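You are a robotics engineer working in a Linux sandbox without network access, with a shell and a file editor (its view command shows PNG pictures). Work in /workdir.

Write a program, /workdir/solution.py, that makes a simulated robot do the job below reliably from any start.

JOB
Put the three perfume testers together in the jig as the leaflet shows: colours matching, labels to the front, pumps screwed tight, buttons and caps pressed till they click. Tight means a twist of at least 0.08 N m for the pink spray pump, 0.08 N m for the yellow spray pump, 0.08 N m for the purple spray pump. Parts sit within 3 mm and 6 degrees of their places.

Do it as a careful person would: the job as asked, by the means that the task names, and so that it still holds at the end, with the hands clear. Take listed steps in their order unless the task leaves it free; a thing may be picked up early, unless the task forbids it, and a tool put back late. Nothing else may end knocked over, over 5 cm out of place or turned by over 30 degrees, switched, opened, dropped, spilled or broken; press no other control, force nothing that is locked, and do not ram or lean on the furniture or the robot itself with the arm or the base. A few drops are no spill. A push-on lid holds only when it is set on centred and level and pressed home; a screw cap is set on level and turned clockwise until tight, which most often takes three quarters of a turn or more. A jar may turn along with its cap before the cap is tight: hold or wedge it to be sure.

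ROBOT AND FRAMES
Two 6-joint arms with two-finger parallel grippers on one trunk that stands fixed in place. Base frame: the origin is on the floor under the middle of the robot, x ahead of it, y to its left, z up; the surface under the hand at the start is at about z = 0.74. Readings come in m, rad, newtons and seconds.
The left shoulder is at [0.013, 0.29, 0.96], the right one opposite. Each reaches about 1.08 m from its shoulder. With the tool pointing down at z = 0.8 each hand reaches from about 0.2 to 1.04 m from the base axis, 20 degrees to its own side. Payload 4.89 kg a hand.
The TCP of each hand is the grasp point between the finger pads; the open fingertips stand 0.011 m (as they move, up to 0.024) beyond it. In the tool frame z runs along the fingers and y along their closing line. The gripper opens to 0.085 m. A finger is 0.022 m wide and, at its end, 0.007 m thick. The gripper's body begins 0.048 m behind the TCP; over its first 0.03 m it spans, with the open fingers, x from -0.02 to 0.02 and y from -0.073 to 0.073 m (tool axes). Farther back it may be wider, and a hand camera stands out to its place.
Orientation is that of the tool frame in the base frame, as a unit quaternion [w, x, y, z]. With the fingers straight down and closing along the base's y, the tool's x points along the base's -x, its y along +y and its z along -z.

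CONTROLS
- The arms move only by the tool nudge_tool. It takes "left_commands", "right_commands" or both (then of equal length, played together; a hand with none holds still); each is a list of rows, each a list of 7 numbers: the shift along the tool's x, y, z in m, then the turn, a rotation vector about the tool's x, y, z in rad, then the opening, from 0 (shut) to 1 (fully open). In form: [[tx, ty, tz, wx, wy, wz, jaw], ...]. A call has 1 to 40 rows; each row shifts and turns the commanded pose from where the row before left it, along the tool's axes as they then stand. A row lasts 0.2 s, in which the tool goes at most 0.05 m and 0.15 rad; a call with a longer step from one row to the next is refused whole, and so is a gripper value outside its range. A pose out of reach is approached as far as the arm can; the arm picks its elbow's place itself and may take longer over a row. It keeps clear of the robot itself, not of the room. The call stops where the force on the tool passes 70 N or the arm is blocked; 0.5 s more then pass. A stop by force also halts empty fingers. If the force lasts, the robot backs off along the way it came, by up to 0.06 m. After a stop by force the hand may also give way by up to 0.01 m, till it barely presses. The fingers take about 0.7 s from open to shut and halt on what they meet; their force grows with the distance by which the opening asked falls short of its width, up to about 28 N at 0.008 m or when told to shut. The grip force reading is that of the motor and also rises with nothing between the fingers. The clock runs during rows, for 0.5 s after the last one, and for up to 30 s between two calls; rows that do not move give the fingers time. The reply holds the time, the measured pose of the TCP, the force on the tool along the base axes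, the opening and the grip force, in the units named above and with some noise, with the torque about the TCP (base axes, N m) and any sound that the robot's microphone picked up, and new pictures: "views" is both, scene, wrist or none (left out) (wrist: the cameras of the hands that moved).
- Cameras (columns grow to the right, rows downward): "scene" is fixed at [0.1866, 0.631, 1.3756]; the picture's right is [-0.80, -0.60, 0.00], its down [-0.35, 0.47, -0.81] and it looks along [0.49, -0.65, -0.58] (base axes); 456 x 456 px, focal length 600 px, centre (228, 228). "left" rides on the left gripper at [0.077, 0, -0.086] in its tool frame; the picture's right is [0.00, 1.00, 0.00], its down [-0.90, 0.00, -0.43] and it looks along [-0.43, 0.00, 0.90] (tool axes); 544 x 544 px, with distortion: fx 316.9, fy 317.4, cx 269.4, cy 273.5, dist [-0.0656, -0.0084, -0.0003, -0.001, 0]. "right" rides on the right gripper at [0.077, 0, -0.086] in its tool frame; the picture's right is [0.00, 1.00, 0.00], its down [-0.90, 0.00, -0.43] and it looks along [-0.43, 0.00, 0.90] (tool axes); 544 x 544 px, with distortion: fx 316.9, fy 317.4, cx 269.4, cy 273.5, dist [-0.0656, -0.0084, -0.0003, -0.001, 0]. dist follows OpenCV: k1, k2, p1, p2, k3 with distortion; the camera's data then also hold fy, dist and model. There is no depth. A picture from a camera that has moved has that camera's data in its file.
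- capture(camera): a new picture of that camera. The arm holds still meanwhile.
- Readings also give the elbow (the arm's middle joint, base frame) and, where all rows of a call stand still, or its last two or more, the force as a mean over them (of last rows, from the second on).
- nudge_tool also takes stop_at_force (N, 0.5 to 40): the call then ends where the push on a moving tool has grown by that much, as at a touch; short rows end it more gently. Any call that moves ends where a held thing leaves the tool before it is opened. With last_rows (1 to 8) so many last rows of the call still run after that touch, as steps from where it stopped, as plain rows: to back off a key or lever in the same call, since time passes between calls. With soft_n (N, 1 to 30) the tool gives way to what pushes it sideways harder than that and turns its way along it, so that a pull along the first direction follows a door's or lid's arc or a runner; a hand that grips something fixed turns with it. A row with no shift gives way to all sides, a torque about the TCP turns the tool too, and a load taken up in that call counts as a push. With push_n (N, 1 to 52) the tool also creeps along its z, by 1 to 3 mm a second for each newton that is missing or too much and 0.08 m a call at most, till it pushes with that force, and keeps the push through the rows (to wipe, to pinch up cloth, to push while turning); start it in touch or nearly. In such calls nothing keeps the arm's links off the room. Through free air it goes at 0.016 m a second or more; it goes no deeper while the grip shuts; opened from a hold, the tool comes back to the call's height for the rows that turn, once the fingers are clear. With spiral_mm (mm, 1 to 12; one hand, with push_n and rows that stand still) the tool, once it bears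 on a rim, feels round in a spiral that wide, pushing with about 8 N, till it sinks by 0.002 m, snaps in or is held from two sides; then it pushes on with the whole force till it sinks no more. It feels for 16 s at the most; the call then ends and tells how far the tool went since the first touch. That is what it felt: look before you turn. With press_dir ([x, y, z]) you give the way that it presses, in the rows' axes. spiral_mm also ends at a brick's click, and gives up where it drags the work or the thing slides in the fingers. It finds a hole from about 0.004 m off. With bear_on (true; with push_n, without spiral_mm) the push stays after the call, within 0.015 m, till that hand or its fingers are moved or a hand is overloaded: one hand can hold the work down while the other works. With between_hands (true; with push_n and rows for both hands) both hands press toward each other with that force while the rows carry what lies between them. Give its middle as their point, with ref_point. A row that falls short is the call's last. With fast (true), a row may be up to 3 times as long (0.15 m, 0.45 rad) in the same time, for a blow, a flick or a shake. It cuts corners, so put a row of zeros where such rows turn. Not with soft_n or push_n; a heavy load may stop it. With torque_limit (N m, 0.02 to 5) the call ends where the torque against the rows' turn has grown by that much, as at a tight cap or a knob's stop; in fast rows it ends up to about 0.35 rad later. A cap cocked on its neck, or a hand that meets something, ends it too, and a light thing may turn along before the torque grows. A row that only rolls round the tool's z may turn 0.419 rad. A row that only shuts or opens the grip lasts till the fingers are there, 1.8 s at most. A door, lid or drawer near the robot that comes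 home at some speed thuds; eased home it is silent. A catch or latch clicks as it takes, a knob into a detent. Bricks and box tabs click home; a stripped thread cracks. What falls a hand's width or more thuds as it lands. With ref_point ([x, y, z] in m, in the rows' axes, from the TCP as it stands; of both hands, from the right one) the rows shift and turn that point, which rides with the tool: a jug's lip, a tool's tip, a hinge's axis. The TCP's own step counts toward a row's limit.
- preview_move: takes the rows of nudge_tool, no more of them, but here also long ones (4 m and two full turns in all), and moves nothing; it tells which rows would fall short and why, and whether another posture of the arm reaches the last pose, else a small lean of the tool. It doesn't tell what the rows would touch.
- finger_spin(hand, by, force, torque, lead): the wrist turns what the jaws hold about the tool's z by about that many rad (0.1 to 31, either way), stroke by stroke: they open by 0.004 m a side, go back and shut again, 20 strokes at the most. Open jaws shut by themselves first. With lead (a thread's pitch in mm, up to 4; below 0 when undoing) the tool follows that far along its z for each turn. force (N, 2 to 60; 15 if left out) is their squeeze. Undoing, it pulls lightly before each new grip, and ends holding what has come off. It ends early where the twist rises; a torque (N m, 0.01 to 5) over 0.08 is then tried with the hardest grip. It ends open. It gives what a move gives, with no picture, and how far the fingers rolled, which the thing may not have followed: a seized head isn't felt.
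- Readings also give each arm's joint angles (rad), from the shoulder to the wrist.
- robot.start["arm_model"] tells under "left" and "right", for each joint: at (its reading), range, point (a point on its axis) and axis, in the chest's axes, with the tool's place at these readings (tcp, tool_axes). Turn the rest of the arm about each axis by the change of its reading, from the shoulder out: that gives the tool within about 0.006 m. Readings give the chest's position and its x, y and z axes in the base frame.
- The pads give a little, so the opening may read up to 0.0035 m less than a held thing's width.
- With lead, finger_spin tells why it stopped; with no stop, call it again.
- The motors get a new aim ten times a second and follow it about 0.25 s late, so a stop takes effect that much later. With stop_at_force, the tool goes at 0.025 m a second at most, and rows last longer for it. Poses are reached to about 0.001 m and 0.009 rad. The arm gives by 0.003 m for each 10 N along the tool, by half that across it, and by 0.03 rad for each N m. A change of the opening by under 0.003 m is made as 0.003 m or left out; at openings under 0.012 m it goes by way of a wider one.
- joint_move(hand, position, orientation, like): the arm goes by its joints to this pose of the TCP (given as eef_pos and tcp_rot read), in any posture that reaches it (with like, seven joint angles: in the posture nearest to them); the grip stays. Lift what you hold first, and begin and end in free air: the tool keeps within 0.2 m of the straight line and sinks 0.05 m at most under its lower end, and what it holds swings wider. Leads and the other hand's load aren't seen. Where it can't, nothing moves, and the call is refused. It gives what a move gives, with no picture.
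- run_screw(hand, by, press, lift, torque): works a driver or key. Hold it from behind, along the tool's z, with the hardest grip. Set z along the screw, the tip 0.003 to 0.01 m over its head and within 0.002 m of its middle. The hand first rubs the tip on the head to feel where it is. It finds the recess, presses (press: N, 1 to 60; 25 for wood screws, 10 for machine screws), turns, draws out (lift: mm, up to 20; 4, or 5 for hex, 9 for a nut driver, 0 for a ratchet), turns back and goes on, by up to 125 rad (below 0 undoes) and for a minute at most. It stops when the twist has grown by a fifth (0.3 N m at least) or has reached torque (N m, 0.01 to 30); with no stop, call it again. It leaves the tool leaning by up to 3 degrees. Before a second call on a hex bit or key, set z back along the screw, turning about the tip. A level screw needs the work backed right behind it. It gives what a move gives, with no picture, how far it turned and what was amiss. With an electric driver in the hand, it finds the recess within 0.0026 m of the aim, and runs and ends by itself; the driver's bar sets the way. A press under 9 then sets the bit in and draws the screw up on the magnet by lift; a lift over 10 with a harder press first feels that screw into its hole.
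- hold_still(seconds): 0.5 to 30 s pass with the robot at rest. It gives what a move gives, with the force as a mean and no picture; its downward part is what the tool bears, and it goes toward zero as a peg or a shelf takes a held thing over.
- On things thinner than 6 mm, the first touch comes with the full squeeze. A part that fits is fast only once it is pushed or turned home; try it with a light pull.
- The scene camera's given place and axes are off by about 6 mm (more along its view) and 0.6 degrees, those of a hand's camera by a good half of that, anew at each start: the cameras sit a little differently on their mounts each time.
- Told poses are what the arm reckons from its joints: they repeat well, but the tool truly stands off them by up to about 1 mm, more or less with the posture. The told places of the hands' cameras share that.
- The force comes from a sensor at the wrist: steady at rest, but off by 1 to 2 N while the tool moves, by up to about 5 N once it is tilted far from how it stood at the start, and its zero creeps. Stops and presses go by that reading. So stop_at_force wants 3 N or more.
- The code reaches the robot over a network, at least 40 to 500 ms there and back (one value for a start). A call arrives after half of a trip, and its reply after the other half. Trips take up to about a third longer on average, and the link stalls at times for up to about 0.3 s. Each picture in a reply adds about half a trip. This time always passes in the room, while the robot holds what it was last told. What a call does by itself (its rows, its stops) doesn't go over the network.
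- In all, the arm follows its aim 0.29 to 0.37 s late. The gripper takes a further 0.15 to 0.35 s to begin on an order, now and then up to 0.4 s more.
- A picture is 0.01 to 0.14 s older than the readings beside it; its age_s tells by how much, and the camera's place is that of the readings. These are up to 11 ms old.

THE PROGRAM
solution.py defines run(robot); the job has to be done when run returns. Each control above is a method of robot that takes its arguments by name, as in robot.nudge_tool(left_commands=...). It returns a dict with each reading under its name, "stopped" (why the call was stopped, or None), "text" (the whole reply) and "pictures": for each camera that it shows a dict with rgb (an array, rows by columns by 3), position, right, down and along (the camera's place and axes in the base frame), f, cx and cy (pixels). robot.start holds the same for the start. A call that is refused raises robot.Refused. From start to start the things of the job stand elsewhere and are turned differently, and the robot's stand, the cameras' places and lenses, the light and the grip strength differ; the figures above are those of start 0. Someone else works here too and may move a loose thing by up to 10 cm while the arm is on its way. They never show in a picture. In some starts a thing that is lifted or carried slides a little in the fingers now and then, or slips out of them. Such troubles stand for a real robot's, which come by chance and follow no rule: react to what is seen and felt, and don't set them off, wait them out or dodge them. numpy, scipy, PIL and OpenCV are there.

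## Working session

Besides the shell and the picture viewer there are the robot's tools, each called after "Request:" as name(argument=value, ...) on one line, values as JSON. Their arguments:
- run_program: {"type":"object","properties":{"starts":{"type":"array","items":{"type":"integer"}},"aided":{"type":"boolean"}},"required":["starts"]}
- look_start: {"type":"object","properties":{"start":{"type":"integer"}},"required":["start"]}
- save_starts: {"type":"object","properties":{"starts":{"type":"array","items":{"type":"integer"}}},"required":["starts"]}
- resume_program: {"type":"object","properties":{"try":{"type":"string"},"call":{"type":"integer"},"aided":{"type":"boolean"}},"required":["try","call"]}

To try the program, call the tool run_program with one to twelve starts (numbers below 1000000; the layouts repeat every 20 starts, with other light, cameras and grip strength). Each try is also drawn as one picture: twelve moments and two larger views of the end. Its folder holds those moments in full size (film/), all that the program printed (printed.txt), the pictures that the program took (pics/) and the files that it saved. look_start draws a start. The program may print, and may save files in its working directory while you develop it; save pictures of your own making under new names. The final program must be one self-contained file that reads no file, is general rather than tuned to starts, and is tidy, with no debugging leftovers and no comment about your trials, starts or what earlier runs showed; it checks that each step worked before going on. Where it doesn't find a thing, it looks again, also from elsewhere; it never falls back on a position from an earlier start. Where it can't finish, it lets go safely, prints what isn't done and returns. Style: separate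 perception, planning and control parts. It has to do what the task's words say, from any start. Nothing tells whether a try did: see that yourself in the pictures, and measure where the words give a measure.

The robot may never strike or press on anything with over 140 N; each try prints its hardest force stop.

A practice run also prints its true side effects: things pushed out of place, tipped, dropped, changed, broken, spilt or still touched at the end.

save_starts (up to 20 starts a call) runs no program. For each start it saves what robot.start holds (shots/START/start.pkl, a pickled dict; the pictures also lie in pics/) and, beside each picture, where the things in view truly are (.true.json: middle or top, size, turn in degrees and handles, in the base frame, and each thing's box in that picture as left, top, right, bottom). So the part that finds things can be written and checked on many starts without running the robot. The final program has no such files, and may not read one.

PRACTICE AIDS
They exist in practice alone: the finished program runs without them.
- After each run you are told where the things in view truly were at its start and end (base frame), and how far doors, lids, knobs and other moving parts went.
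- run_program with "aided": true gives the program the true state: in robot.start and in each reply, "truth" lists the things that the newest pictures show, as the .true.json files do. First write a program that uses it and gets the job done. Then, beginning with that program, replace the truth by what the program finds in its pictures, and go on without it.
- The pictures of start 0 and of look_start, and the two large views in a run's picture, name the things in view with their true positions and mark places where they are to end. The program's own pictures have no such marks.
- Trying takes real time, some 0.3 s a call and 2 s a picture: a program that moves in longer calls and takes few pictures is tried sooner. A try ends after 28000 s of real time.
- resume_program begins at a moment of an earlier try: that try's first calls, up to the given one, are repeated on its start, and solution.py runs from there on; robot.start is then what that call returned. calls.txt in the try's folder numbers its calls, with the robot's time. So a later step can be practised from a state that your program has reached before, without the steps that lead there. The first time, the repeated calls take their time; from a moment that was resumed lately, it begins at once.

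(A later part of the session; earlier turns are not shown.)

View /workdir/v/a.png

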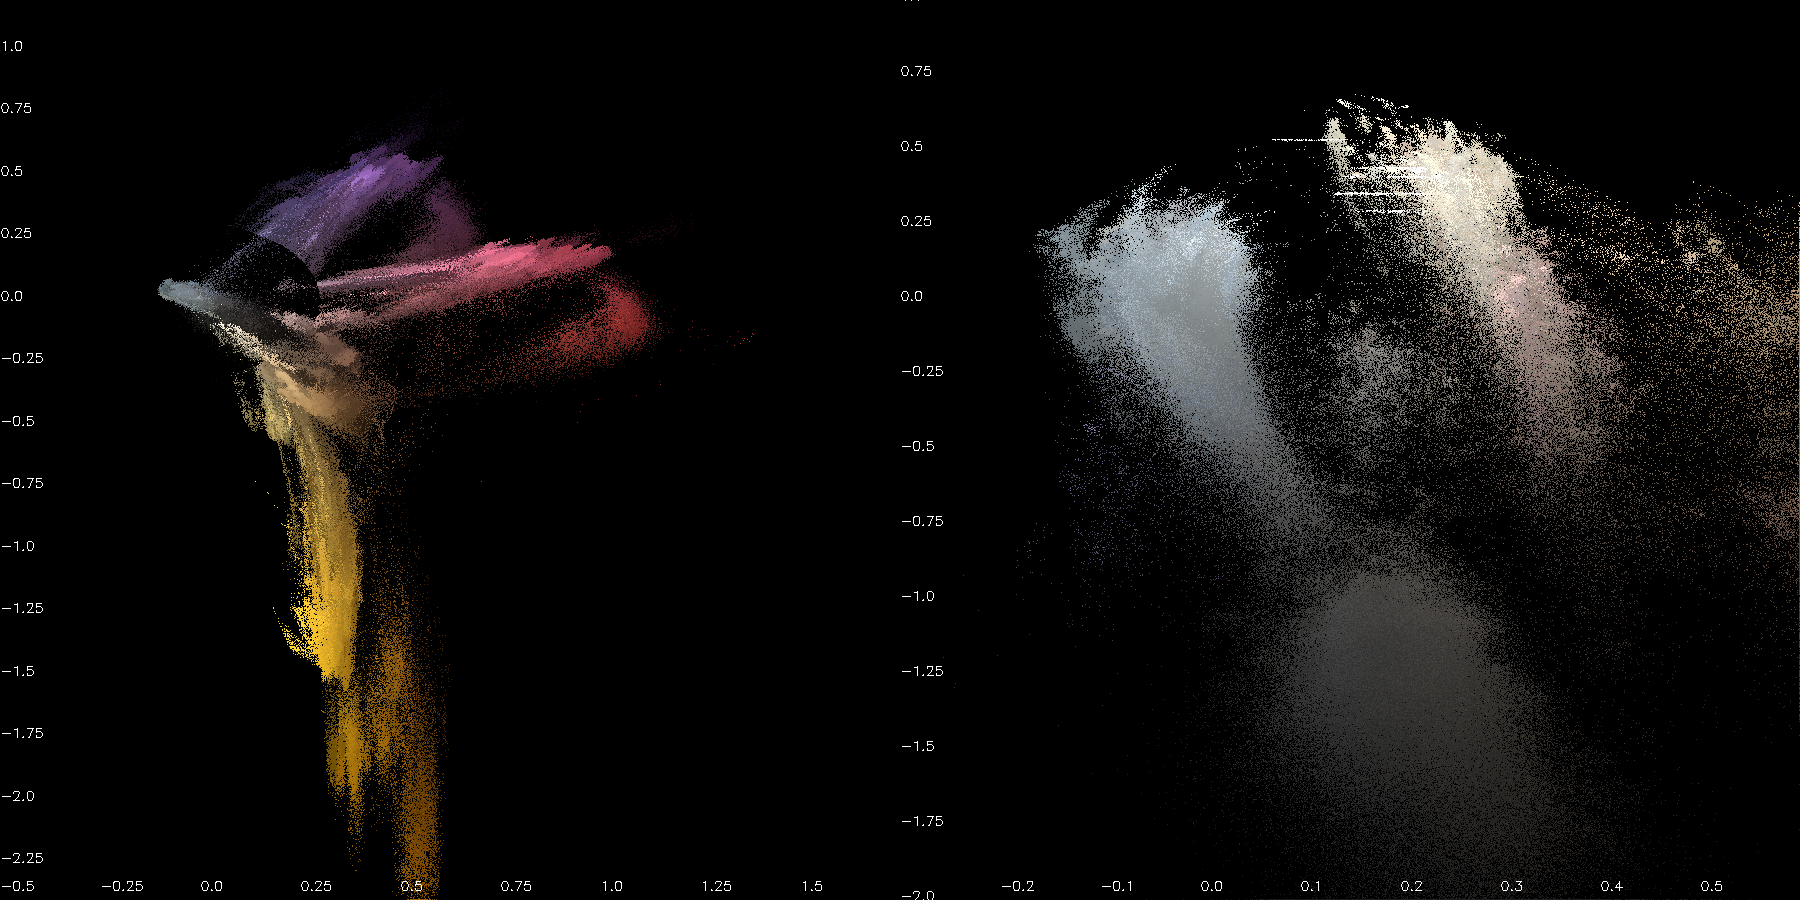

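```bash
cd /workdir; ls; ls dev runs; cat dev/xlib.py dev/vlib.py
```

```text
dev
mont.py
pics
runs
shots
solution.py
start0
v
dev:
e1.py
e2.py
e3.py
e4.py
e5.py
e6.py
e7.py
jigfit.py
vlib.py
xlib.py

runs:
002_start19
003_start0
004_start0
004_start20
005_start0
006_start0
007_start0
008_start0
009_start1
009_start10
009_start2
009_start3
009_start4
009_start5
009_start6
009_start7
009_start8
009_start9
import numpy as np, cv2, pickle, time
from scipy.spatial.transform import Rotation as Rot
np.set_printoptions(precision=4, suppress=True, linewidth=160)
def q2R(q): return Rot.from_quat([q[1],q[2],q[3],q[0]]).as_matrix()
def R2q(R):
    q=Rot.from_matrix(R).as_quat(); return [q[3],q[0],q[1],q[2]]
def rv(v): return Rot.from_rotvec(v).as_matrix()
DOWN=np.diag([-1.,1,-1])
def down(yaw=0,pitch=0): return rv([0,0,yaw])@DOWN@rv([0,pitch,0])
def out(*a):
    with open('out.txt','a') as f: print(*a,file=f)
class X:
    def __init__(s,robot):
        s.robot=robot; s.r=robot.start; s.log=[robot.start]; s.jaw={h:min(1,robot.start[h+'_finger_gap']/0.085) for h in('left','right')}
        s.truth={}; s.cmd={h:s.pose(h) for h in('left','right')}
        s.note(robot.start)
    def note(s,r):
        if 'left_eef_pos' in r: s.r=r
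        s.log.append(r)
        tr=r.get('truth') or []
        if isinstance(tr,dict): tr=tr.get('things',[])
        for t in tr:
            s.truth[t['name'] if 'button' not in t['name'] else ('button',round(t['centre'][0],2),round(t['centre'][1],2))]=t
        return r
    def pose(s,h): return np.array(s.r[h+'_eef_pos']),q2R(s.r[h+'_tcp_rot'])
    def rows(s,h,p,R,jaw,step=0.04,astep=0.14):
        p0,R0=s.cmd[h]; w=Rot.from_matrix(R0.T@R).as_rotvec()
        n=int(max(1,np.ceil(np.linalg.norm(p-p0)/step),np.ceil(np.linalg.norm(w)/astep)))
        return [list((R0@rv(w*i/n)).T@(p-p0)/n)+list(w/n)+[jaw] for i in range(n)]
    def go(s,h,p=None,R=None,jaw=None,step=0.04,tail=1,say=False,**k):
        p0,R0=s.cmd[h]; p=p0 if p is None else np.array(p,float); R=R0 if R is None else R
        if jaw is not None: s.jaw[h]=jaw
        rows=s.rows(h,p,R,s.jaw[h],step)+[[0]*6+[s.jaw[h]]]*tail
        while rows:
            r=s.note(s.robot.nudge_tool(**{h+'_commands':[[float(x) for x in q] for q in rows[:40]]},**k)); rows=rows[40:]
        p1,R1=s.pose(h); s.cmd[h]=(p,R)
        if r['stopped']:
            d=(p-p0)/np.linalg.norm(p-p0); s.cmd[h]=(p0+d*(d@(p1-p0)),R)
        if say: s.say(h,f'go err {(p1-p)*1000} {Rot.from_matrix(R1@R.T).as_rotvec()}')
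        return r
    def raw(s,h,rows,**k):
        s.jaw[h]=rows[-1][6]
        return s.note(s.robot.nudge_tool(**{h+'_commands':[[float(x) for x in q] for q in rows]},**k))
    def say(s,h,msg=''):
        r=s.r
        extra=[l for l in r['text'].split('\n') if not l.startswith(('left_','right_','chest','time_s','left joints','right joints'))]; extra=[e[:110] for e in extra]
        out(f"t={r['time_s']:.1f} {h[0]} {msg} p={np.array(r[h+'_eef_pos'])} F={r[h+'_wrist_force']} T={r[h+'_ft_torque']} gap={r[h+'_finger_gap']} gf={r[h+'_finger_force']} {extra}")
    def snap(s,h,name=None):
        r=s.note(s.robot.capture(camera=h))
        if name: cv2.imwrite(name+'.png',r['pictures'][h]['rgb'][...,::-1])
        return r
    def look(s,h,target,dist,yaw=0,pitch=0,name=None):
        R=down(yaw,pitch); c=np.array(target)-dist*R@np.array([-0.43,0,0.903]); p=c-R@np.array([0.077,0,-0.086])
        s.go(h,p,R,say=True); return s.snap(h,name)
    def dump(s): pickle.dump(s.log,open('log.pkl','wb'))
    def tr(s,key):
        for t in (s.log[-1].get('truth') or []):
            if key in t['name']: out('   truth',t['name'],t['centre'],t['yaw'],t['tilt'],t['foot_top_z'])
    def sync(s,h): s.cmd[h]=s.pose(h)
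    def fine(s,h,p,R,n=3):
        for i in range(n):
            s.go(h,p,R); e=np.linalg.norm(s.pose(h)[0]-p)
            if e<0.0003: break
        s.say(h,f'fine {i+1} {e*1000:.2f}')
    def grip(s,h,j):
        s.raw(h,[[0]*6+[j]]); s.say(h,'grip')
import numpy as np, cv2, pickle
from scipy.spatial.transform import Rotation as Rot
from scipy.optimize import least_squares
from xlib import *
class View:
    def __init__(s,pic,corr=None):
        s.pic=pic; s.rgb=pic['rgb'].astype(np.float32)
        A=np.array([pic['right'],pic['down'],pic['along']]).T
        u,_,vt=np.linalg.svd(A); s.R0=u@vt; s.c0=np.array(pic['position'],float)
        s.f=np.array([pic['f'],pic.get('fy',pic['f'])]); s.pp=np.array([pic['cx'],pic['cy']]); s.k=np.array(pic.get('dist',np.zeros(5)))
        s.set(np.zeros(6) if corr is None else corr)
    def set(s,corr): s.R=s.R0@rv(corr[3:6]); s.c=s.c0+s.R0@corr[:3]; return s
    def proj(s,P):
        q=(np.asarray(P)-s.c)@s.R; x=q[...,0]/q[...,2]; y=q[...,1]/q[...,2]; r2=x*x+y*y; k1,k2,p1,p2,k3=s.k
        g=1+k1*r2+k2*r2*r2
        return np.stack([x*g+2*p1*x*y+p2*(r2+2*x*x),y*g+p1*(r2+2*y*y)+2*p2*x*y],-1)*s.f+s.pp
    def ray(s,uv):
        K=np.array([[s.f[0],0,s.pp[0]],[0,s.f[1],s.pp[1]],[0,0,1]])
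        n=cv2.undistortPointsIter(np.array(uv,float).reshape(-1,1,2),K,s.k,None,None,(3,20,1e-6))[:,0]
        return np.c_[n,np.ones(len(n))]@s.R.T
    def onz(s,uv,z):
        d=s.ray(uv); return s.c+d*((z-s.c[2])/d[:,2:3])
    def sample(s,uv,img=None):
        uv=np.asarray(uv,np.float32); return cv2.remap(s.rgb if img is None else img,uv[...,0],uv[...,1],cv2.INTER_CUBIC,borderMode=cv2.BORDER_CONSTANT)
def views(run,h):
    L=pickle.load(open(f'/workdir/runs/{run}/log.pkl','rb')); out=[]
    for r in L[1:]:
        if 'left_eef_pos' in r: last=r
        if h in r['pictures']:
            v=View(r['pictures'][h]); v.r=last; out.append(v)
    return out
def frame(x,y,z,yaw): return rv([0,0,yaw]),np.array([x,y,z])
```

```bash
cd /workdir; cat dev/jigfit.py; cat dev/e7.py; cat mont.py; cat shots/1/*scene*.true.json 2>/dev/null | head -80; ls shots/1 shots/1/pics
```

```text
import sys; sys.path.insert(0,'/workdir/dev')
from vlib import *
def edges(d,cam):
    # returns local points, outward dirs
    D,L,H=d; P=[];N=[];T=[]
    for n,t,a,b in (([1,0,0],[0,1,0],D,L),([-1,0,0],[0,1,0],D,L),([0,1,0],[1,0,0],L,D),([0,-1,0],[1,0,0],L,D)):
        n=np.array(n,float);t=np.array(t,float)
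        s=np.linspace(-.92,.92,40 if b==L else 24)
        if b==D: s=s[abs(s)>0.45]
        k=(cam@n-a)/(cam[2]-H)
        if k>-0.02: continue
        for q in s: P.append([*(n+t*q)[:2],1]);N.append(n);T.append(t)
    return np.array(P),np.array(N),np.array(T)
def measure(v,P,N,T,reach):
    p=v.proj(P); t=v.proj(P+1e-3*T)-p; t/=np.linalg.norm(t,axis=1)[:,None]; n=np.c_[t[:,1],-t[:,0]]
    n*=np.sign(((v.proj(P+1e-3*N)-p)*n).sum(1))[:,None]
    s=np.arange(-reach-3,reach+3.01,0.5)
    pr=np.mean([v.sample(p[:,None]+n[:,None]*s[None,:,None]+o*t[:,None]) for o in(-1.5,0,1.5)],0)
    f=(pr[...,0]*1.5-pr[...,2]*0.7) if reach<5 else 600*(pr[...,0]-pr[...,2])/(pr.sum(2)+30)
    g=f[:,:-4]-f[:,4:]; sg=s[2:-2]
    i=np.clip(g.argmax(1),1,g.shape[1]-2); a=np.arange(len(i))
    off=sg[i]+0.5*0.5*(g[a,i-1]-g[a,i+1])/(g[a,i-1]-2*g[a,i]+g[a,i+1]-1e-9)
    ok=(g[a,i]>15)&(pr.max(2).min(1)>60)&(abs(off)<reach)
    return ok,p+n*off[:,None],n
def run(V,free_d=True,d0=(0.033,0.101,0.024),say=True):
    x=np.r_[0.649,0.001,0,np.zeros(6),d0]
    for reach in (14,8,4,2,2):
        M=[]
        for v in V:
            v.set(x[3:9]); R,t=frame(x[0],x[1],0.74,x[2]); P,N,T=edges(x[9:],R.T@(v.c-t))
            if len(P)==0: continue
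            ok,q,n=measure(v,(P*x[9:])@R.T+t,N@R.T,T@R.T,reach); M.append((v,P[ok],q[ok],n[ok]))
        def res(x,sep=False):
            R,t=frame(x[0],x[1],0.74,x[2]); r=[((v.set(x[3:9]).proj((P*x[9:])@R.T+t)-q)*n).sum(1) for v,P,q,n in M]
            if sep: return r
            return np.concatenate(r+[(x[9:]-d0)*(1 if free_d else 1e6)])
        x=least_squares(res,x,loss='soft_l1',f_scale=reach/5,x_scale=0.01).x
    if say: print(x[:3]*1000,x[3:9]*1000,x[9:]*1000,'\n  ',np.array([np.median(abs(r)) for r in res(x,True)]).round(2))
    return x
if __name__=='__main__':
  for run_ in('004_start0','004_start20'):
    for h in('left','right'):
        V=views(run_,h)[1:18]; x=run(V)
        pickle.dump(x,open(f'/workdir/v/cal_{run_}_{h}.pkl','wb'))
def run(robot):
    x=X(robot); R=down(0)
    x.go('right',[0.45,-0.48,1.03],R)
    for p in ([0.52,0.10,1.03],[0.50,0.40,1.03],[0.76,0.40,1.04],[0.76,0.12,1.04]):
        x.go('left',p,R,tail=2); x.snap('left')
    rng=np.random.default_rng(1)
    for n,t in list(x.truth.items()):
        if 'tester' in t['name'] and t['centre'][0]<0.9:
            x.go('left',[t['centre'][0]-0.01,t['centre'][1],0.90],down(rng.uniform(-0.6,0.6)),tail=2); x.snap('left')
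    x.go('left',[0.6,0.2,1.0],R); x.go('left',[0.45,0.48,1.03],R)
    for p in ([0.50,-0.35,1.03],[0.52,-0.12,1.03],[0.76,-0.28,1.04]):
        x.go('right',p,R,tail=2); x.snap('right')
    for n,t in list(x.truth.items()):
        if 'pink spray' in t['name'] or 'button' in t['name']:
            x.go('right',[t['centre'][0]-0.01,t['centre'][1],0.885],down(rng.uniform(-0.6,0.6)),tail=2); x.snap('right')
    x.dump()
import cv2, numpy as np, sys
def mont(ims, cols, out, scale=1):
    h=max(i.shape[0] for i in ims); w=max(i.shape[1] for i in ims)
    rows=(len(ims)+cols-1)//cols
    M=np.zeros((rows*h,cols*w,3),np.uint8)
    for k,i in enumerate(ims):
        M[k//cols*h:k//cols*h+i.shape[0],k%cols*w:k%cols*w+i.shape[1]]=i
    if scale!=1: M=cv2.resize(M,None,fx=scale,fy=scale,interpolation=cv2.INTER_CUBIC if scale>1 else cv2.INTER_AREA)
    cv2.imwrite(out,M)
if __name__=='__main__':
    mont([cv2.imread(f) for f in sys.argv[4:]],int(sys.argv[2]),sys.argv[1],float(sys.argv[3]))
shots/1:
pics
start.pkl

shots/1/pics:
000_left.json
000_left.png
000_left.true.json
000_right.json
000_right.png
000_right.true.json
000_scene.json
000_scene.png
000_scene.true.json
```

```bash
cd /workdir; python3 -c "
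import json
d=json.load(open('shots/1/pics/000_scene.true.json'))
print(type(d))
for t in (d if isinstance(d,list) else d.get('things',d)): print(t)
"; python3 mont.py v/scenes.png 5 0.8 $(for i in $(seq 0 19); do echo shots/$i/pics/000_scene.png; done); ls runs/009_start3 runs/009_start3/pics | head -60
```

```text
<class 'dict'>
{'name': 'rose tester bottle', 'centre': [0.772, 0.191, 0.777], 'size': [0.04, 0.04, 0.074], 'yaw': -173.0, 'tilt': 0, 'foot_top_z': [0.74, 0.814], 'box': [130, 251, 162, 294]}
{'name': 'mimosa tester bottle', 'centre': [0.688, 0.429, 0.777], 'size': [0.04, 0.04, 0.074], 'yaw': 136.0, 'tilt': 0, 'foot_top_z': [0.74, 0.814], 'box': [44, 351, 83, 401]}
{'name': 'violet tester bottle', 'centre': [0.747, 0.359, 0.777], 'size': [0.04, 0.04, 0.074], 'yaw': -13.0, 'tilt': 0, 'foot_top_z': [0.74, 0.814], 'box': [61, 306, 98, 355]}
{'name': 'pink spray pump', 'centre': [0.786, -0.311, 0.79], 'size': [0.025, 0.025, 0.076], 'yaw': -80.0, 'tilt': 0, 'foot_top_z': [0.752, 0.828], 'box': [289, 151, 300, 163]}
{'name': 'spray button', 'centre': [0.576, -0.152, 0.747], 'size': [0.015, 0.015, 0.014], 'yaw': -160.0, 'tilt': 0, 'foot_top_z': [0.74, 0.754], 'box': [330, 236, 338, 245]}
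{'name': 'pink tester cap', 'centre': [0.637, 0.232, 0.76], 'size': [0.033, 0.033, 0.041], 'yaw': -87.0, 'tilt': 0, 'foot_top_z': [0.74, 0.781], 'box': [174, 307, 196, 339]}
{'name': 'yellow spray pump', 'centre': [0.797, -0.368, 0.79], 'size': [0.025, 0.025, 0.076], 'yaw': -80.0, 'tilt': 0, 'foot_top_z': [0.752, 0.828], 'box': [298, 142, 309, 154]}
{'name': 'spray button', 'centre': [0.59, -0.328, 0.747], 'size': [0.015, 0.015, 0.014], 'yaw': -99.0, 'tilt': 0, 'foot_top_z': [0.74, 0.754], 'box': [364, 200, 371, 209]}
{'name': 'yellow tester cap', 'centre': [0.7, 0.271, 0.756], 'size': [0.033, 0.033, 0.041], 'yaw': -111.0, 'tilt': 90, 'foot_top_z': [0.74, 0.773], 'box': [126, 306, 157, 333]}
{'name': 'purple spray pump', 'centre': [0.776, -0.254, 0.79], 'size': [0.025, 0.025, 0.076], 'yaw': -80.0, 'tilt': 0, 'foot_top_z': [0.752, 0.828], 'box': [279, 160, 290, 173]}
{'name': 'spray button', 'centre': [0.663, -0.288, 0.747], 'size': [0.015, 0.015, 0.014], 'yaw': -156.0, 'tilt': 0, 'foot_top_z': [0.74, 0.754], 'box': [328, 197, 335, 205]}
{'name': 'purple tester cap', 'centre': [0.812, 0.012, 0.756], 'size': [0.033, 0.033, 0.041], 'yaw': 2.0, 'tilt': 90, 'foot_top_z': [0.74, 0.773], 'box': [184, 219, 209, 240]}
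{'name': 'pump block', 'centre': [0.786, -0.311, 0.771], 'size': [0.174, 0.06, 0.062], 'yaw': -80.0, 'tilt': 0, 'foot_top_z': [0.74, 0.802], 'box': [266, 145, 318, 202]}
runs/009_start3:
calls.txt
film
film.png
log.pkl
pics
printed.txt
solution.py

runs/009_start3/pics:
000_left.json
000_left.png
000_right.json
000_right.png
000_scene.json
000_scene.png
004_left.json
004_left.png
006_left.json
006_left.png
009_left.json
009_left.png
011_left.json
011_left.png
014_left.json
014_left.png
016_left.json
016_left.png
019_left.json
019_left.png
021_left.json
021_left.png
024_left.json
024_left.png
026_left.json
026_left.png
031_right.json
031_right.png
034_right.json
034_right.png
037_right.json
037_right.png
039_right.json
039_right.png
042_right.json
042_right.png
044_right.json
044_right.png
047_right.json
047_right.png
```

View /workdir/v/scenes.png

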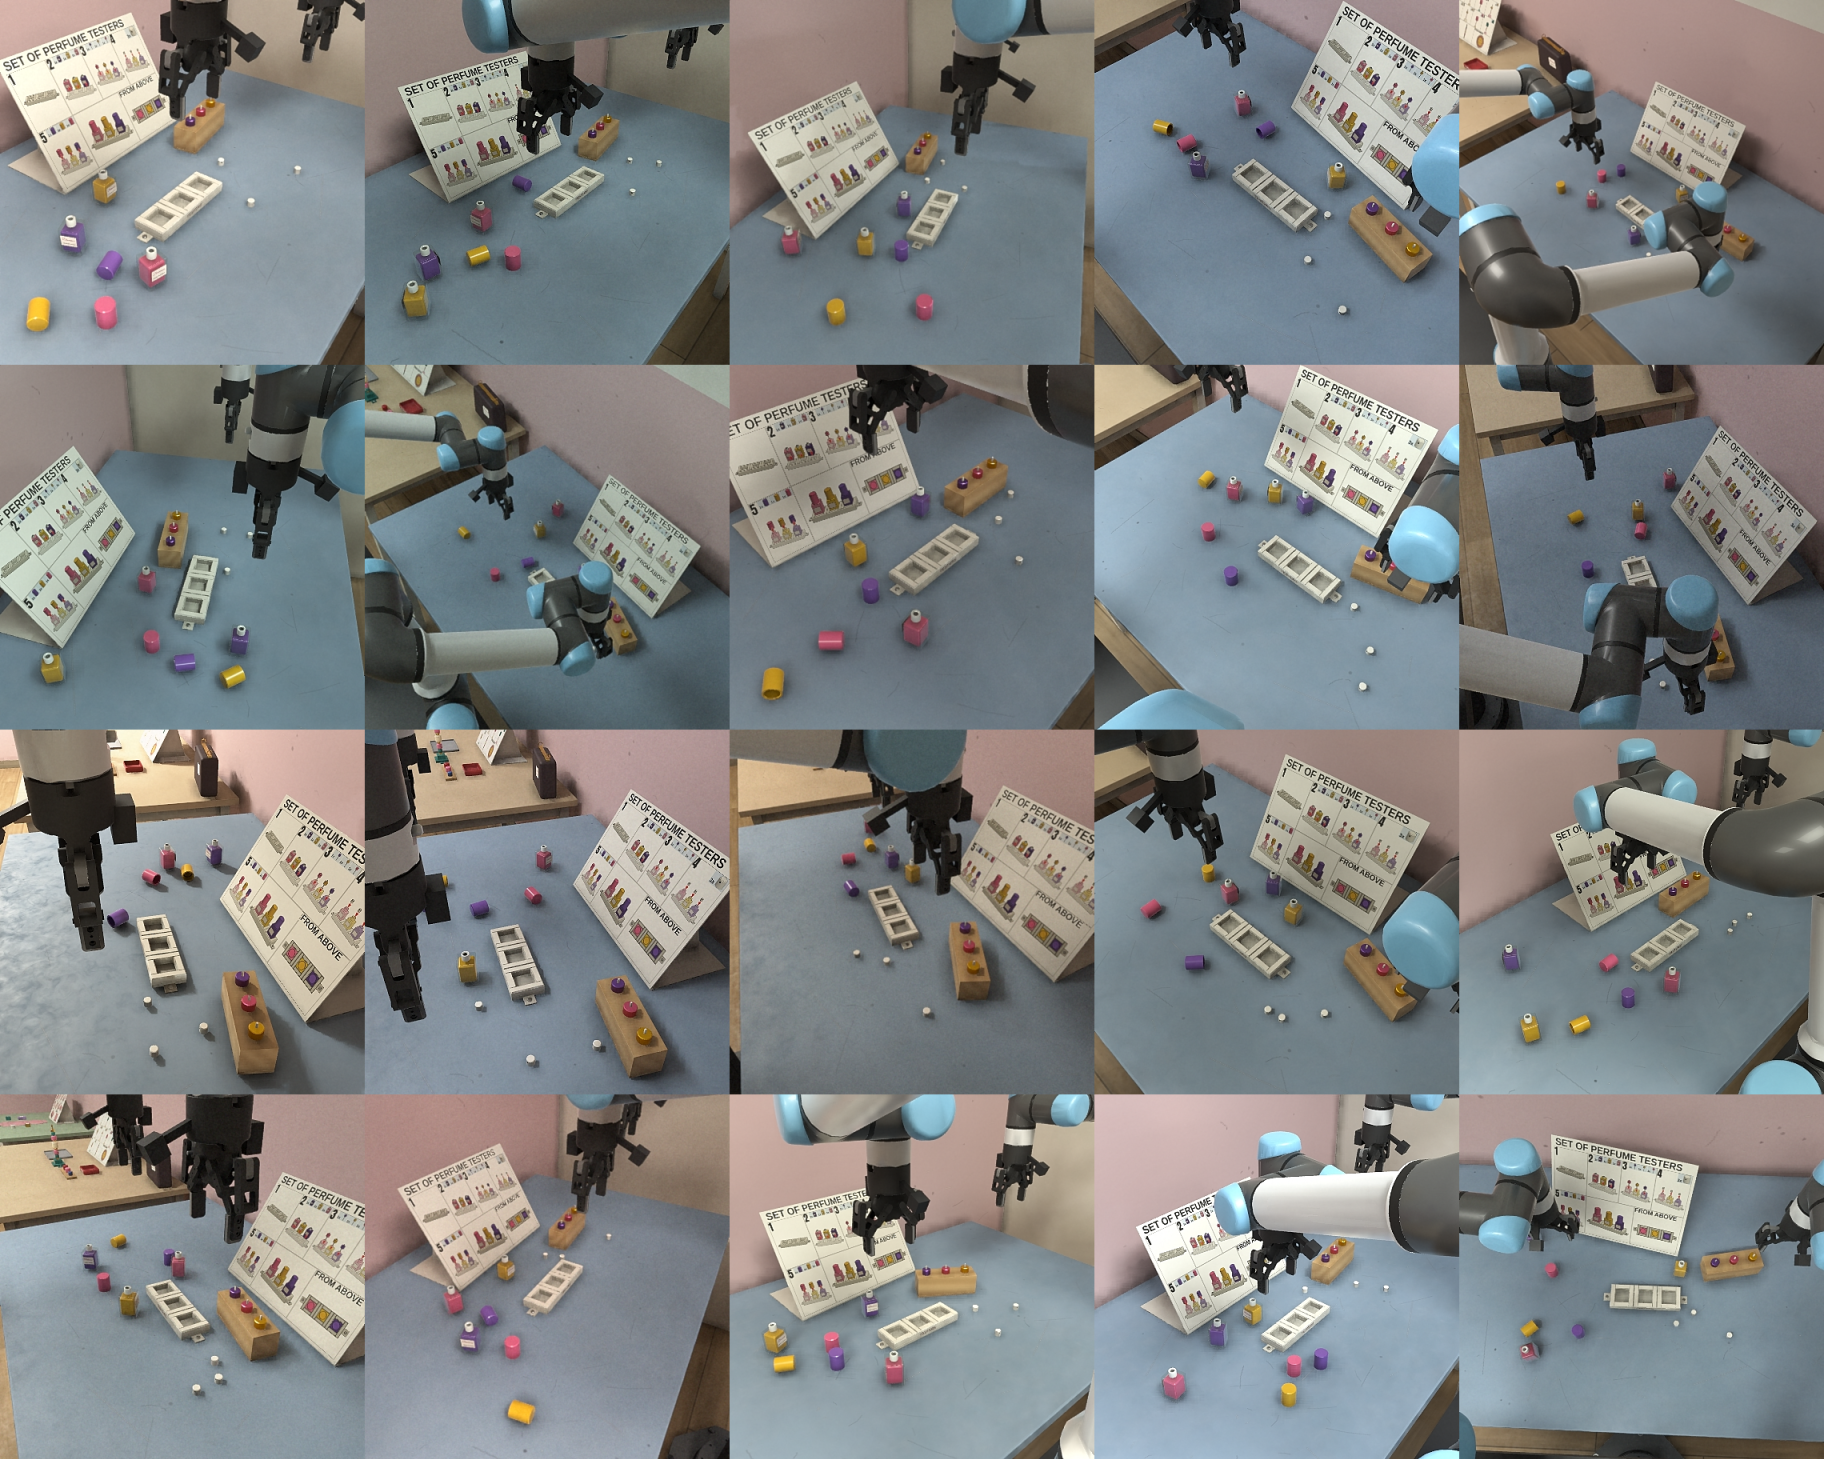

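```bash
cd /workdir; python3 mont.py v/m.png 4 0.8 $(ls runs/009_start3/pics/0[0-9][0-9]_left.png runs/009_start3/pics/0[0-9][0-9]_right.png | grep -v /000_ | head -16); python3 - <<'E'
import json,glob,pickle
import numpy as np
for s in range(20):
    T={}
    for f in glob.glob(f'shots/{s}/pics/*.true.json'):
        d=json.load(open(f))
        for t in d.get('things',[]): T[(t['name'],round(t['centre'][0],3))]=t
    st=pickle.load(open(f'shots/{s}/start.pkl','rb'))
    o=[]
    for (n,_),t in sorted(T.items()):
        if 'spray pump' in n: continue
        nm={'bottle':'B','cap':'C','button':'u','block':'K'}.get(n.split()[-1],n)
        o.append(f"{nm}{t['centre'][0]*100:.0f},{t['centre'][1]*100:.0f}"+(f"/{t['yaw']:.0f}" if nm in 'BK' or t['tilt'] else '')+('L' if t['tilt'] else ''))
    print(s,' '.join(o),'| L',st['left_eef_pos'],'R',st['right_eef_pos'])
E
```

```text
0 B79,7/-87 C57,30 K79,-27/-82 C64,22/-71L B57,19/-105 u51,-27 u54,-10 u67,-19 B74,22/-156 C66,37/-44L | L [0.5516, 0.1002, 1.0546] R [0.5552, -0.3725, 0.9921]
1 B69,43/136 C64,23 K79,-31/-80 C81,1/2L B77,19/-173 u58,-15 u59,-33 u66,-29 B75,36/-13 C70,27/-111L | L [0.6065, 0.1512, 1.0167] R [0.6328, -0.4419, 1.0109]
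2 B76,18/18 C56,29 K80,-28/-85 C67,16 B92,25/-60 u61,-16 u72,-28 u73,-16 B73,2/111 C72,37 | L [0.544, 0.137, 1.0715] R [0.6459, -0.4238, 1.0091]
3 leaflet91,5 B73,2/-133 C55,36/170L K68,-16/-101 C73,26/174L B74,36/66 u50,-19 u53,-7 u64,-3 B52,27/37 C55,45/-66L | L [0.6721, 0.334, 0.9856] R [0.581, -0.2557, 1.0541]
4 leaflet108,10 B91,-3/-24 C78,25 K87,-27/-85 C85,23 B66,17/41 u64,-13 u73,-22 u75,-32 B65,-5/67 C63,31 | L [0.6595, 0.1675, 0.9926] R [0.5567, -0.407, 0.9975]
5 B94,35/25 C76,24 K80,-10/-84 C68,27/-160L B82,7/-7 u59,-19 u64,-3 u67,-20 B58,20/1 C58,28/-141L | L [0.5682, 0.2006, 1.0602] R [0.683, -0.3366, 0.9927]
6 B73,15/-104 C48,8 K67,-33/-108 C60,6/-16L B85,20/-162 u51,-37 u54,-22 u57,-34 B73,-10/-35 C50,33/93L | L [0.5458, 0.1281, 1.0096] R [0.4676, -0.4235, 0.9948]
7 leaflet91,8 B72,17/83 C59,34/43L K68,-19/-90 C62,22 B49,23/101 u47,-6 u58,-15 u62,-25 B74,-5/11 C60,47/140L | L [0.5976, 0.1642, 1.0876] R [0.6244, -0.2952, 1.0793]
8 leaflet92,16 B74,25/-147 C52,30 K72,-13/-74 C47,15 B67,35/29 u46,-24 u54,-20 u60,-12 B77,17/162 C66,45/14L | L [0.6553, 0.3363, 1.0682] R [0.5764, -0.2028, 0.9855]
9 B72,17/-106 C70,10/64L K76,-32/-98 C52,1 B85,28/85 u52,-29 u60,-31 u61,-38 B56,-14/-42 C53,22/18L | L [0.5544, 0.0839, 1.0773] R [0.5951, -0.4958, 1.0134]
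10 B59,20/121 C78,24/-54L K86,-30/-99 C67,7/-147L B84,31/98 u69,-31 u70,-20 u79,-28 B98,31/-80 C88,24/-99L | L [0.6193, 0.1167, 1.0603] R [0.6236, -0.3793, 1.0901]
11 B59,-2/170 C80,22/103L K85,-25/-94 C66,21/11L B88,37/33 u60,-10 u66,-25 u79,-26 B54,25/57 C57,36/-7L | L [0.5392, 0.1547, 1.0516] R [0.5188, -0.3053, 1.0532]
12 leaflet93,-12 B71,13/-166 C56,30/-3L K70,-23/-110 C53,14/98L B68,47/159 u48,-10 u54,-15 u57,-31 B68,23/96 C64,36/87L | L [0.6425, 0.1825, 0.9839] R [0.5924, -0.2556, 1.0434]
13 B78,8/101 C55,36/2L K77,-19/-105 C52,15/-42L B72,24/77 u56,-6 u56,-9 u63,-15 B82,18/122 C73,35 | L [0.5754, 0.1439, 1.0838] R [0.6477, -0.3002, 1.0367]
14 leaflet89,-6 B62,50/66 C66,22/-88L K70,-15/-90 C53,27 B48,16/32 u50,-22 u52,-16 B85,39/145 C56,41/74L | L [0.5932, 0.1677, 1.0512] R [0.6052, -0.3059, 1.0467]
15 B50,14/56 C47,27 K70,-4/-97 C68,32 B68,25/-118 u53,-15 u58,-14 u60,-10 B47,40/-32 C59,51/26L | L [0.5638, 0.2569, 1.0573] R [0.5333, -0.1717, 1.0854]
16 B79,13/-95 C62,35 K75,-17/-85 C73,29/-34L B83,31/65 u62,-22 u70,-4 u75,-2 B71,38/-159 C52,47/9L | L [0.536, 0.1636, 1.058] R [0.6164, -0.2557, 1.0688]
17 B74,37/-62 C66,27 K70,-13/-120 C60,29 B49,21/148 u46,-9 u50,-22 u57,-13 B73,12/-104 C66,38/64L | L [0.5299, 0.1827, 1.0384] R [0.6238, -0.2988, 1.0111]
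18 leaflet89,-0 B70,6/176 C50,14 K68,-30/-83 C47,8 B67,36/100 u50,-30 u58,-26 u68,-14 B71,18/30 C46,22 | L [0.5346, 0.1682, 1.0063] R [0.6096, -0.3399, 1.053]
19 leaflet88,9 B69,-10/173 C67,29 K71,-26/-78 C48,19 B42,32/111 u50,-25 u52,-9 u56,-14 B78,36/-72 C49,33/-47L | L [0.6652, 0.2381, 1.0024] R [0.6511, -0.3218, 1.0125]
```

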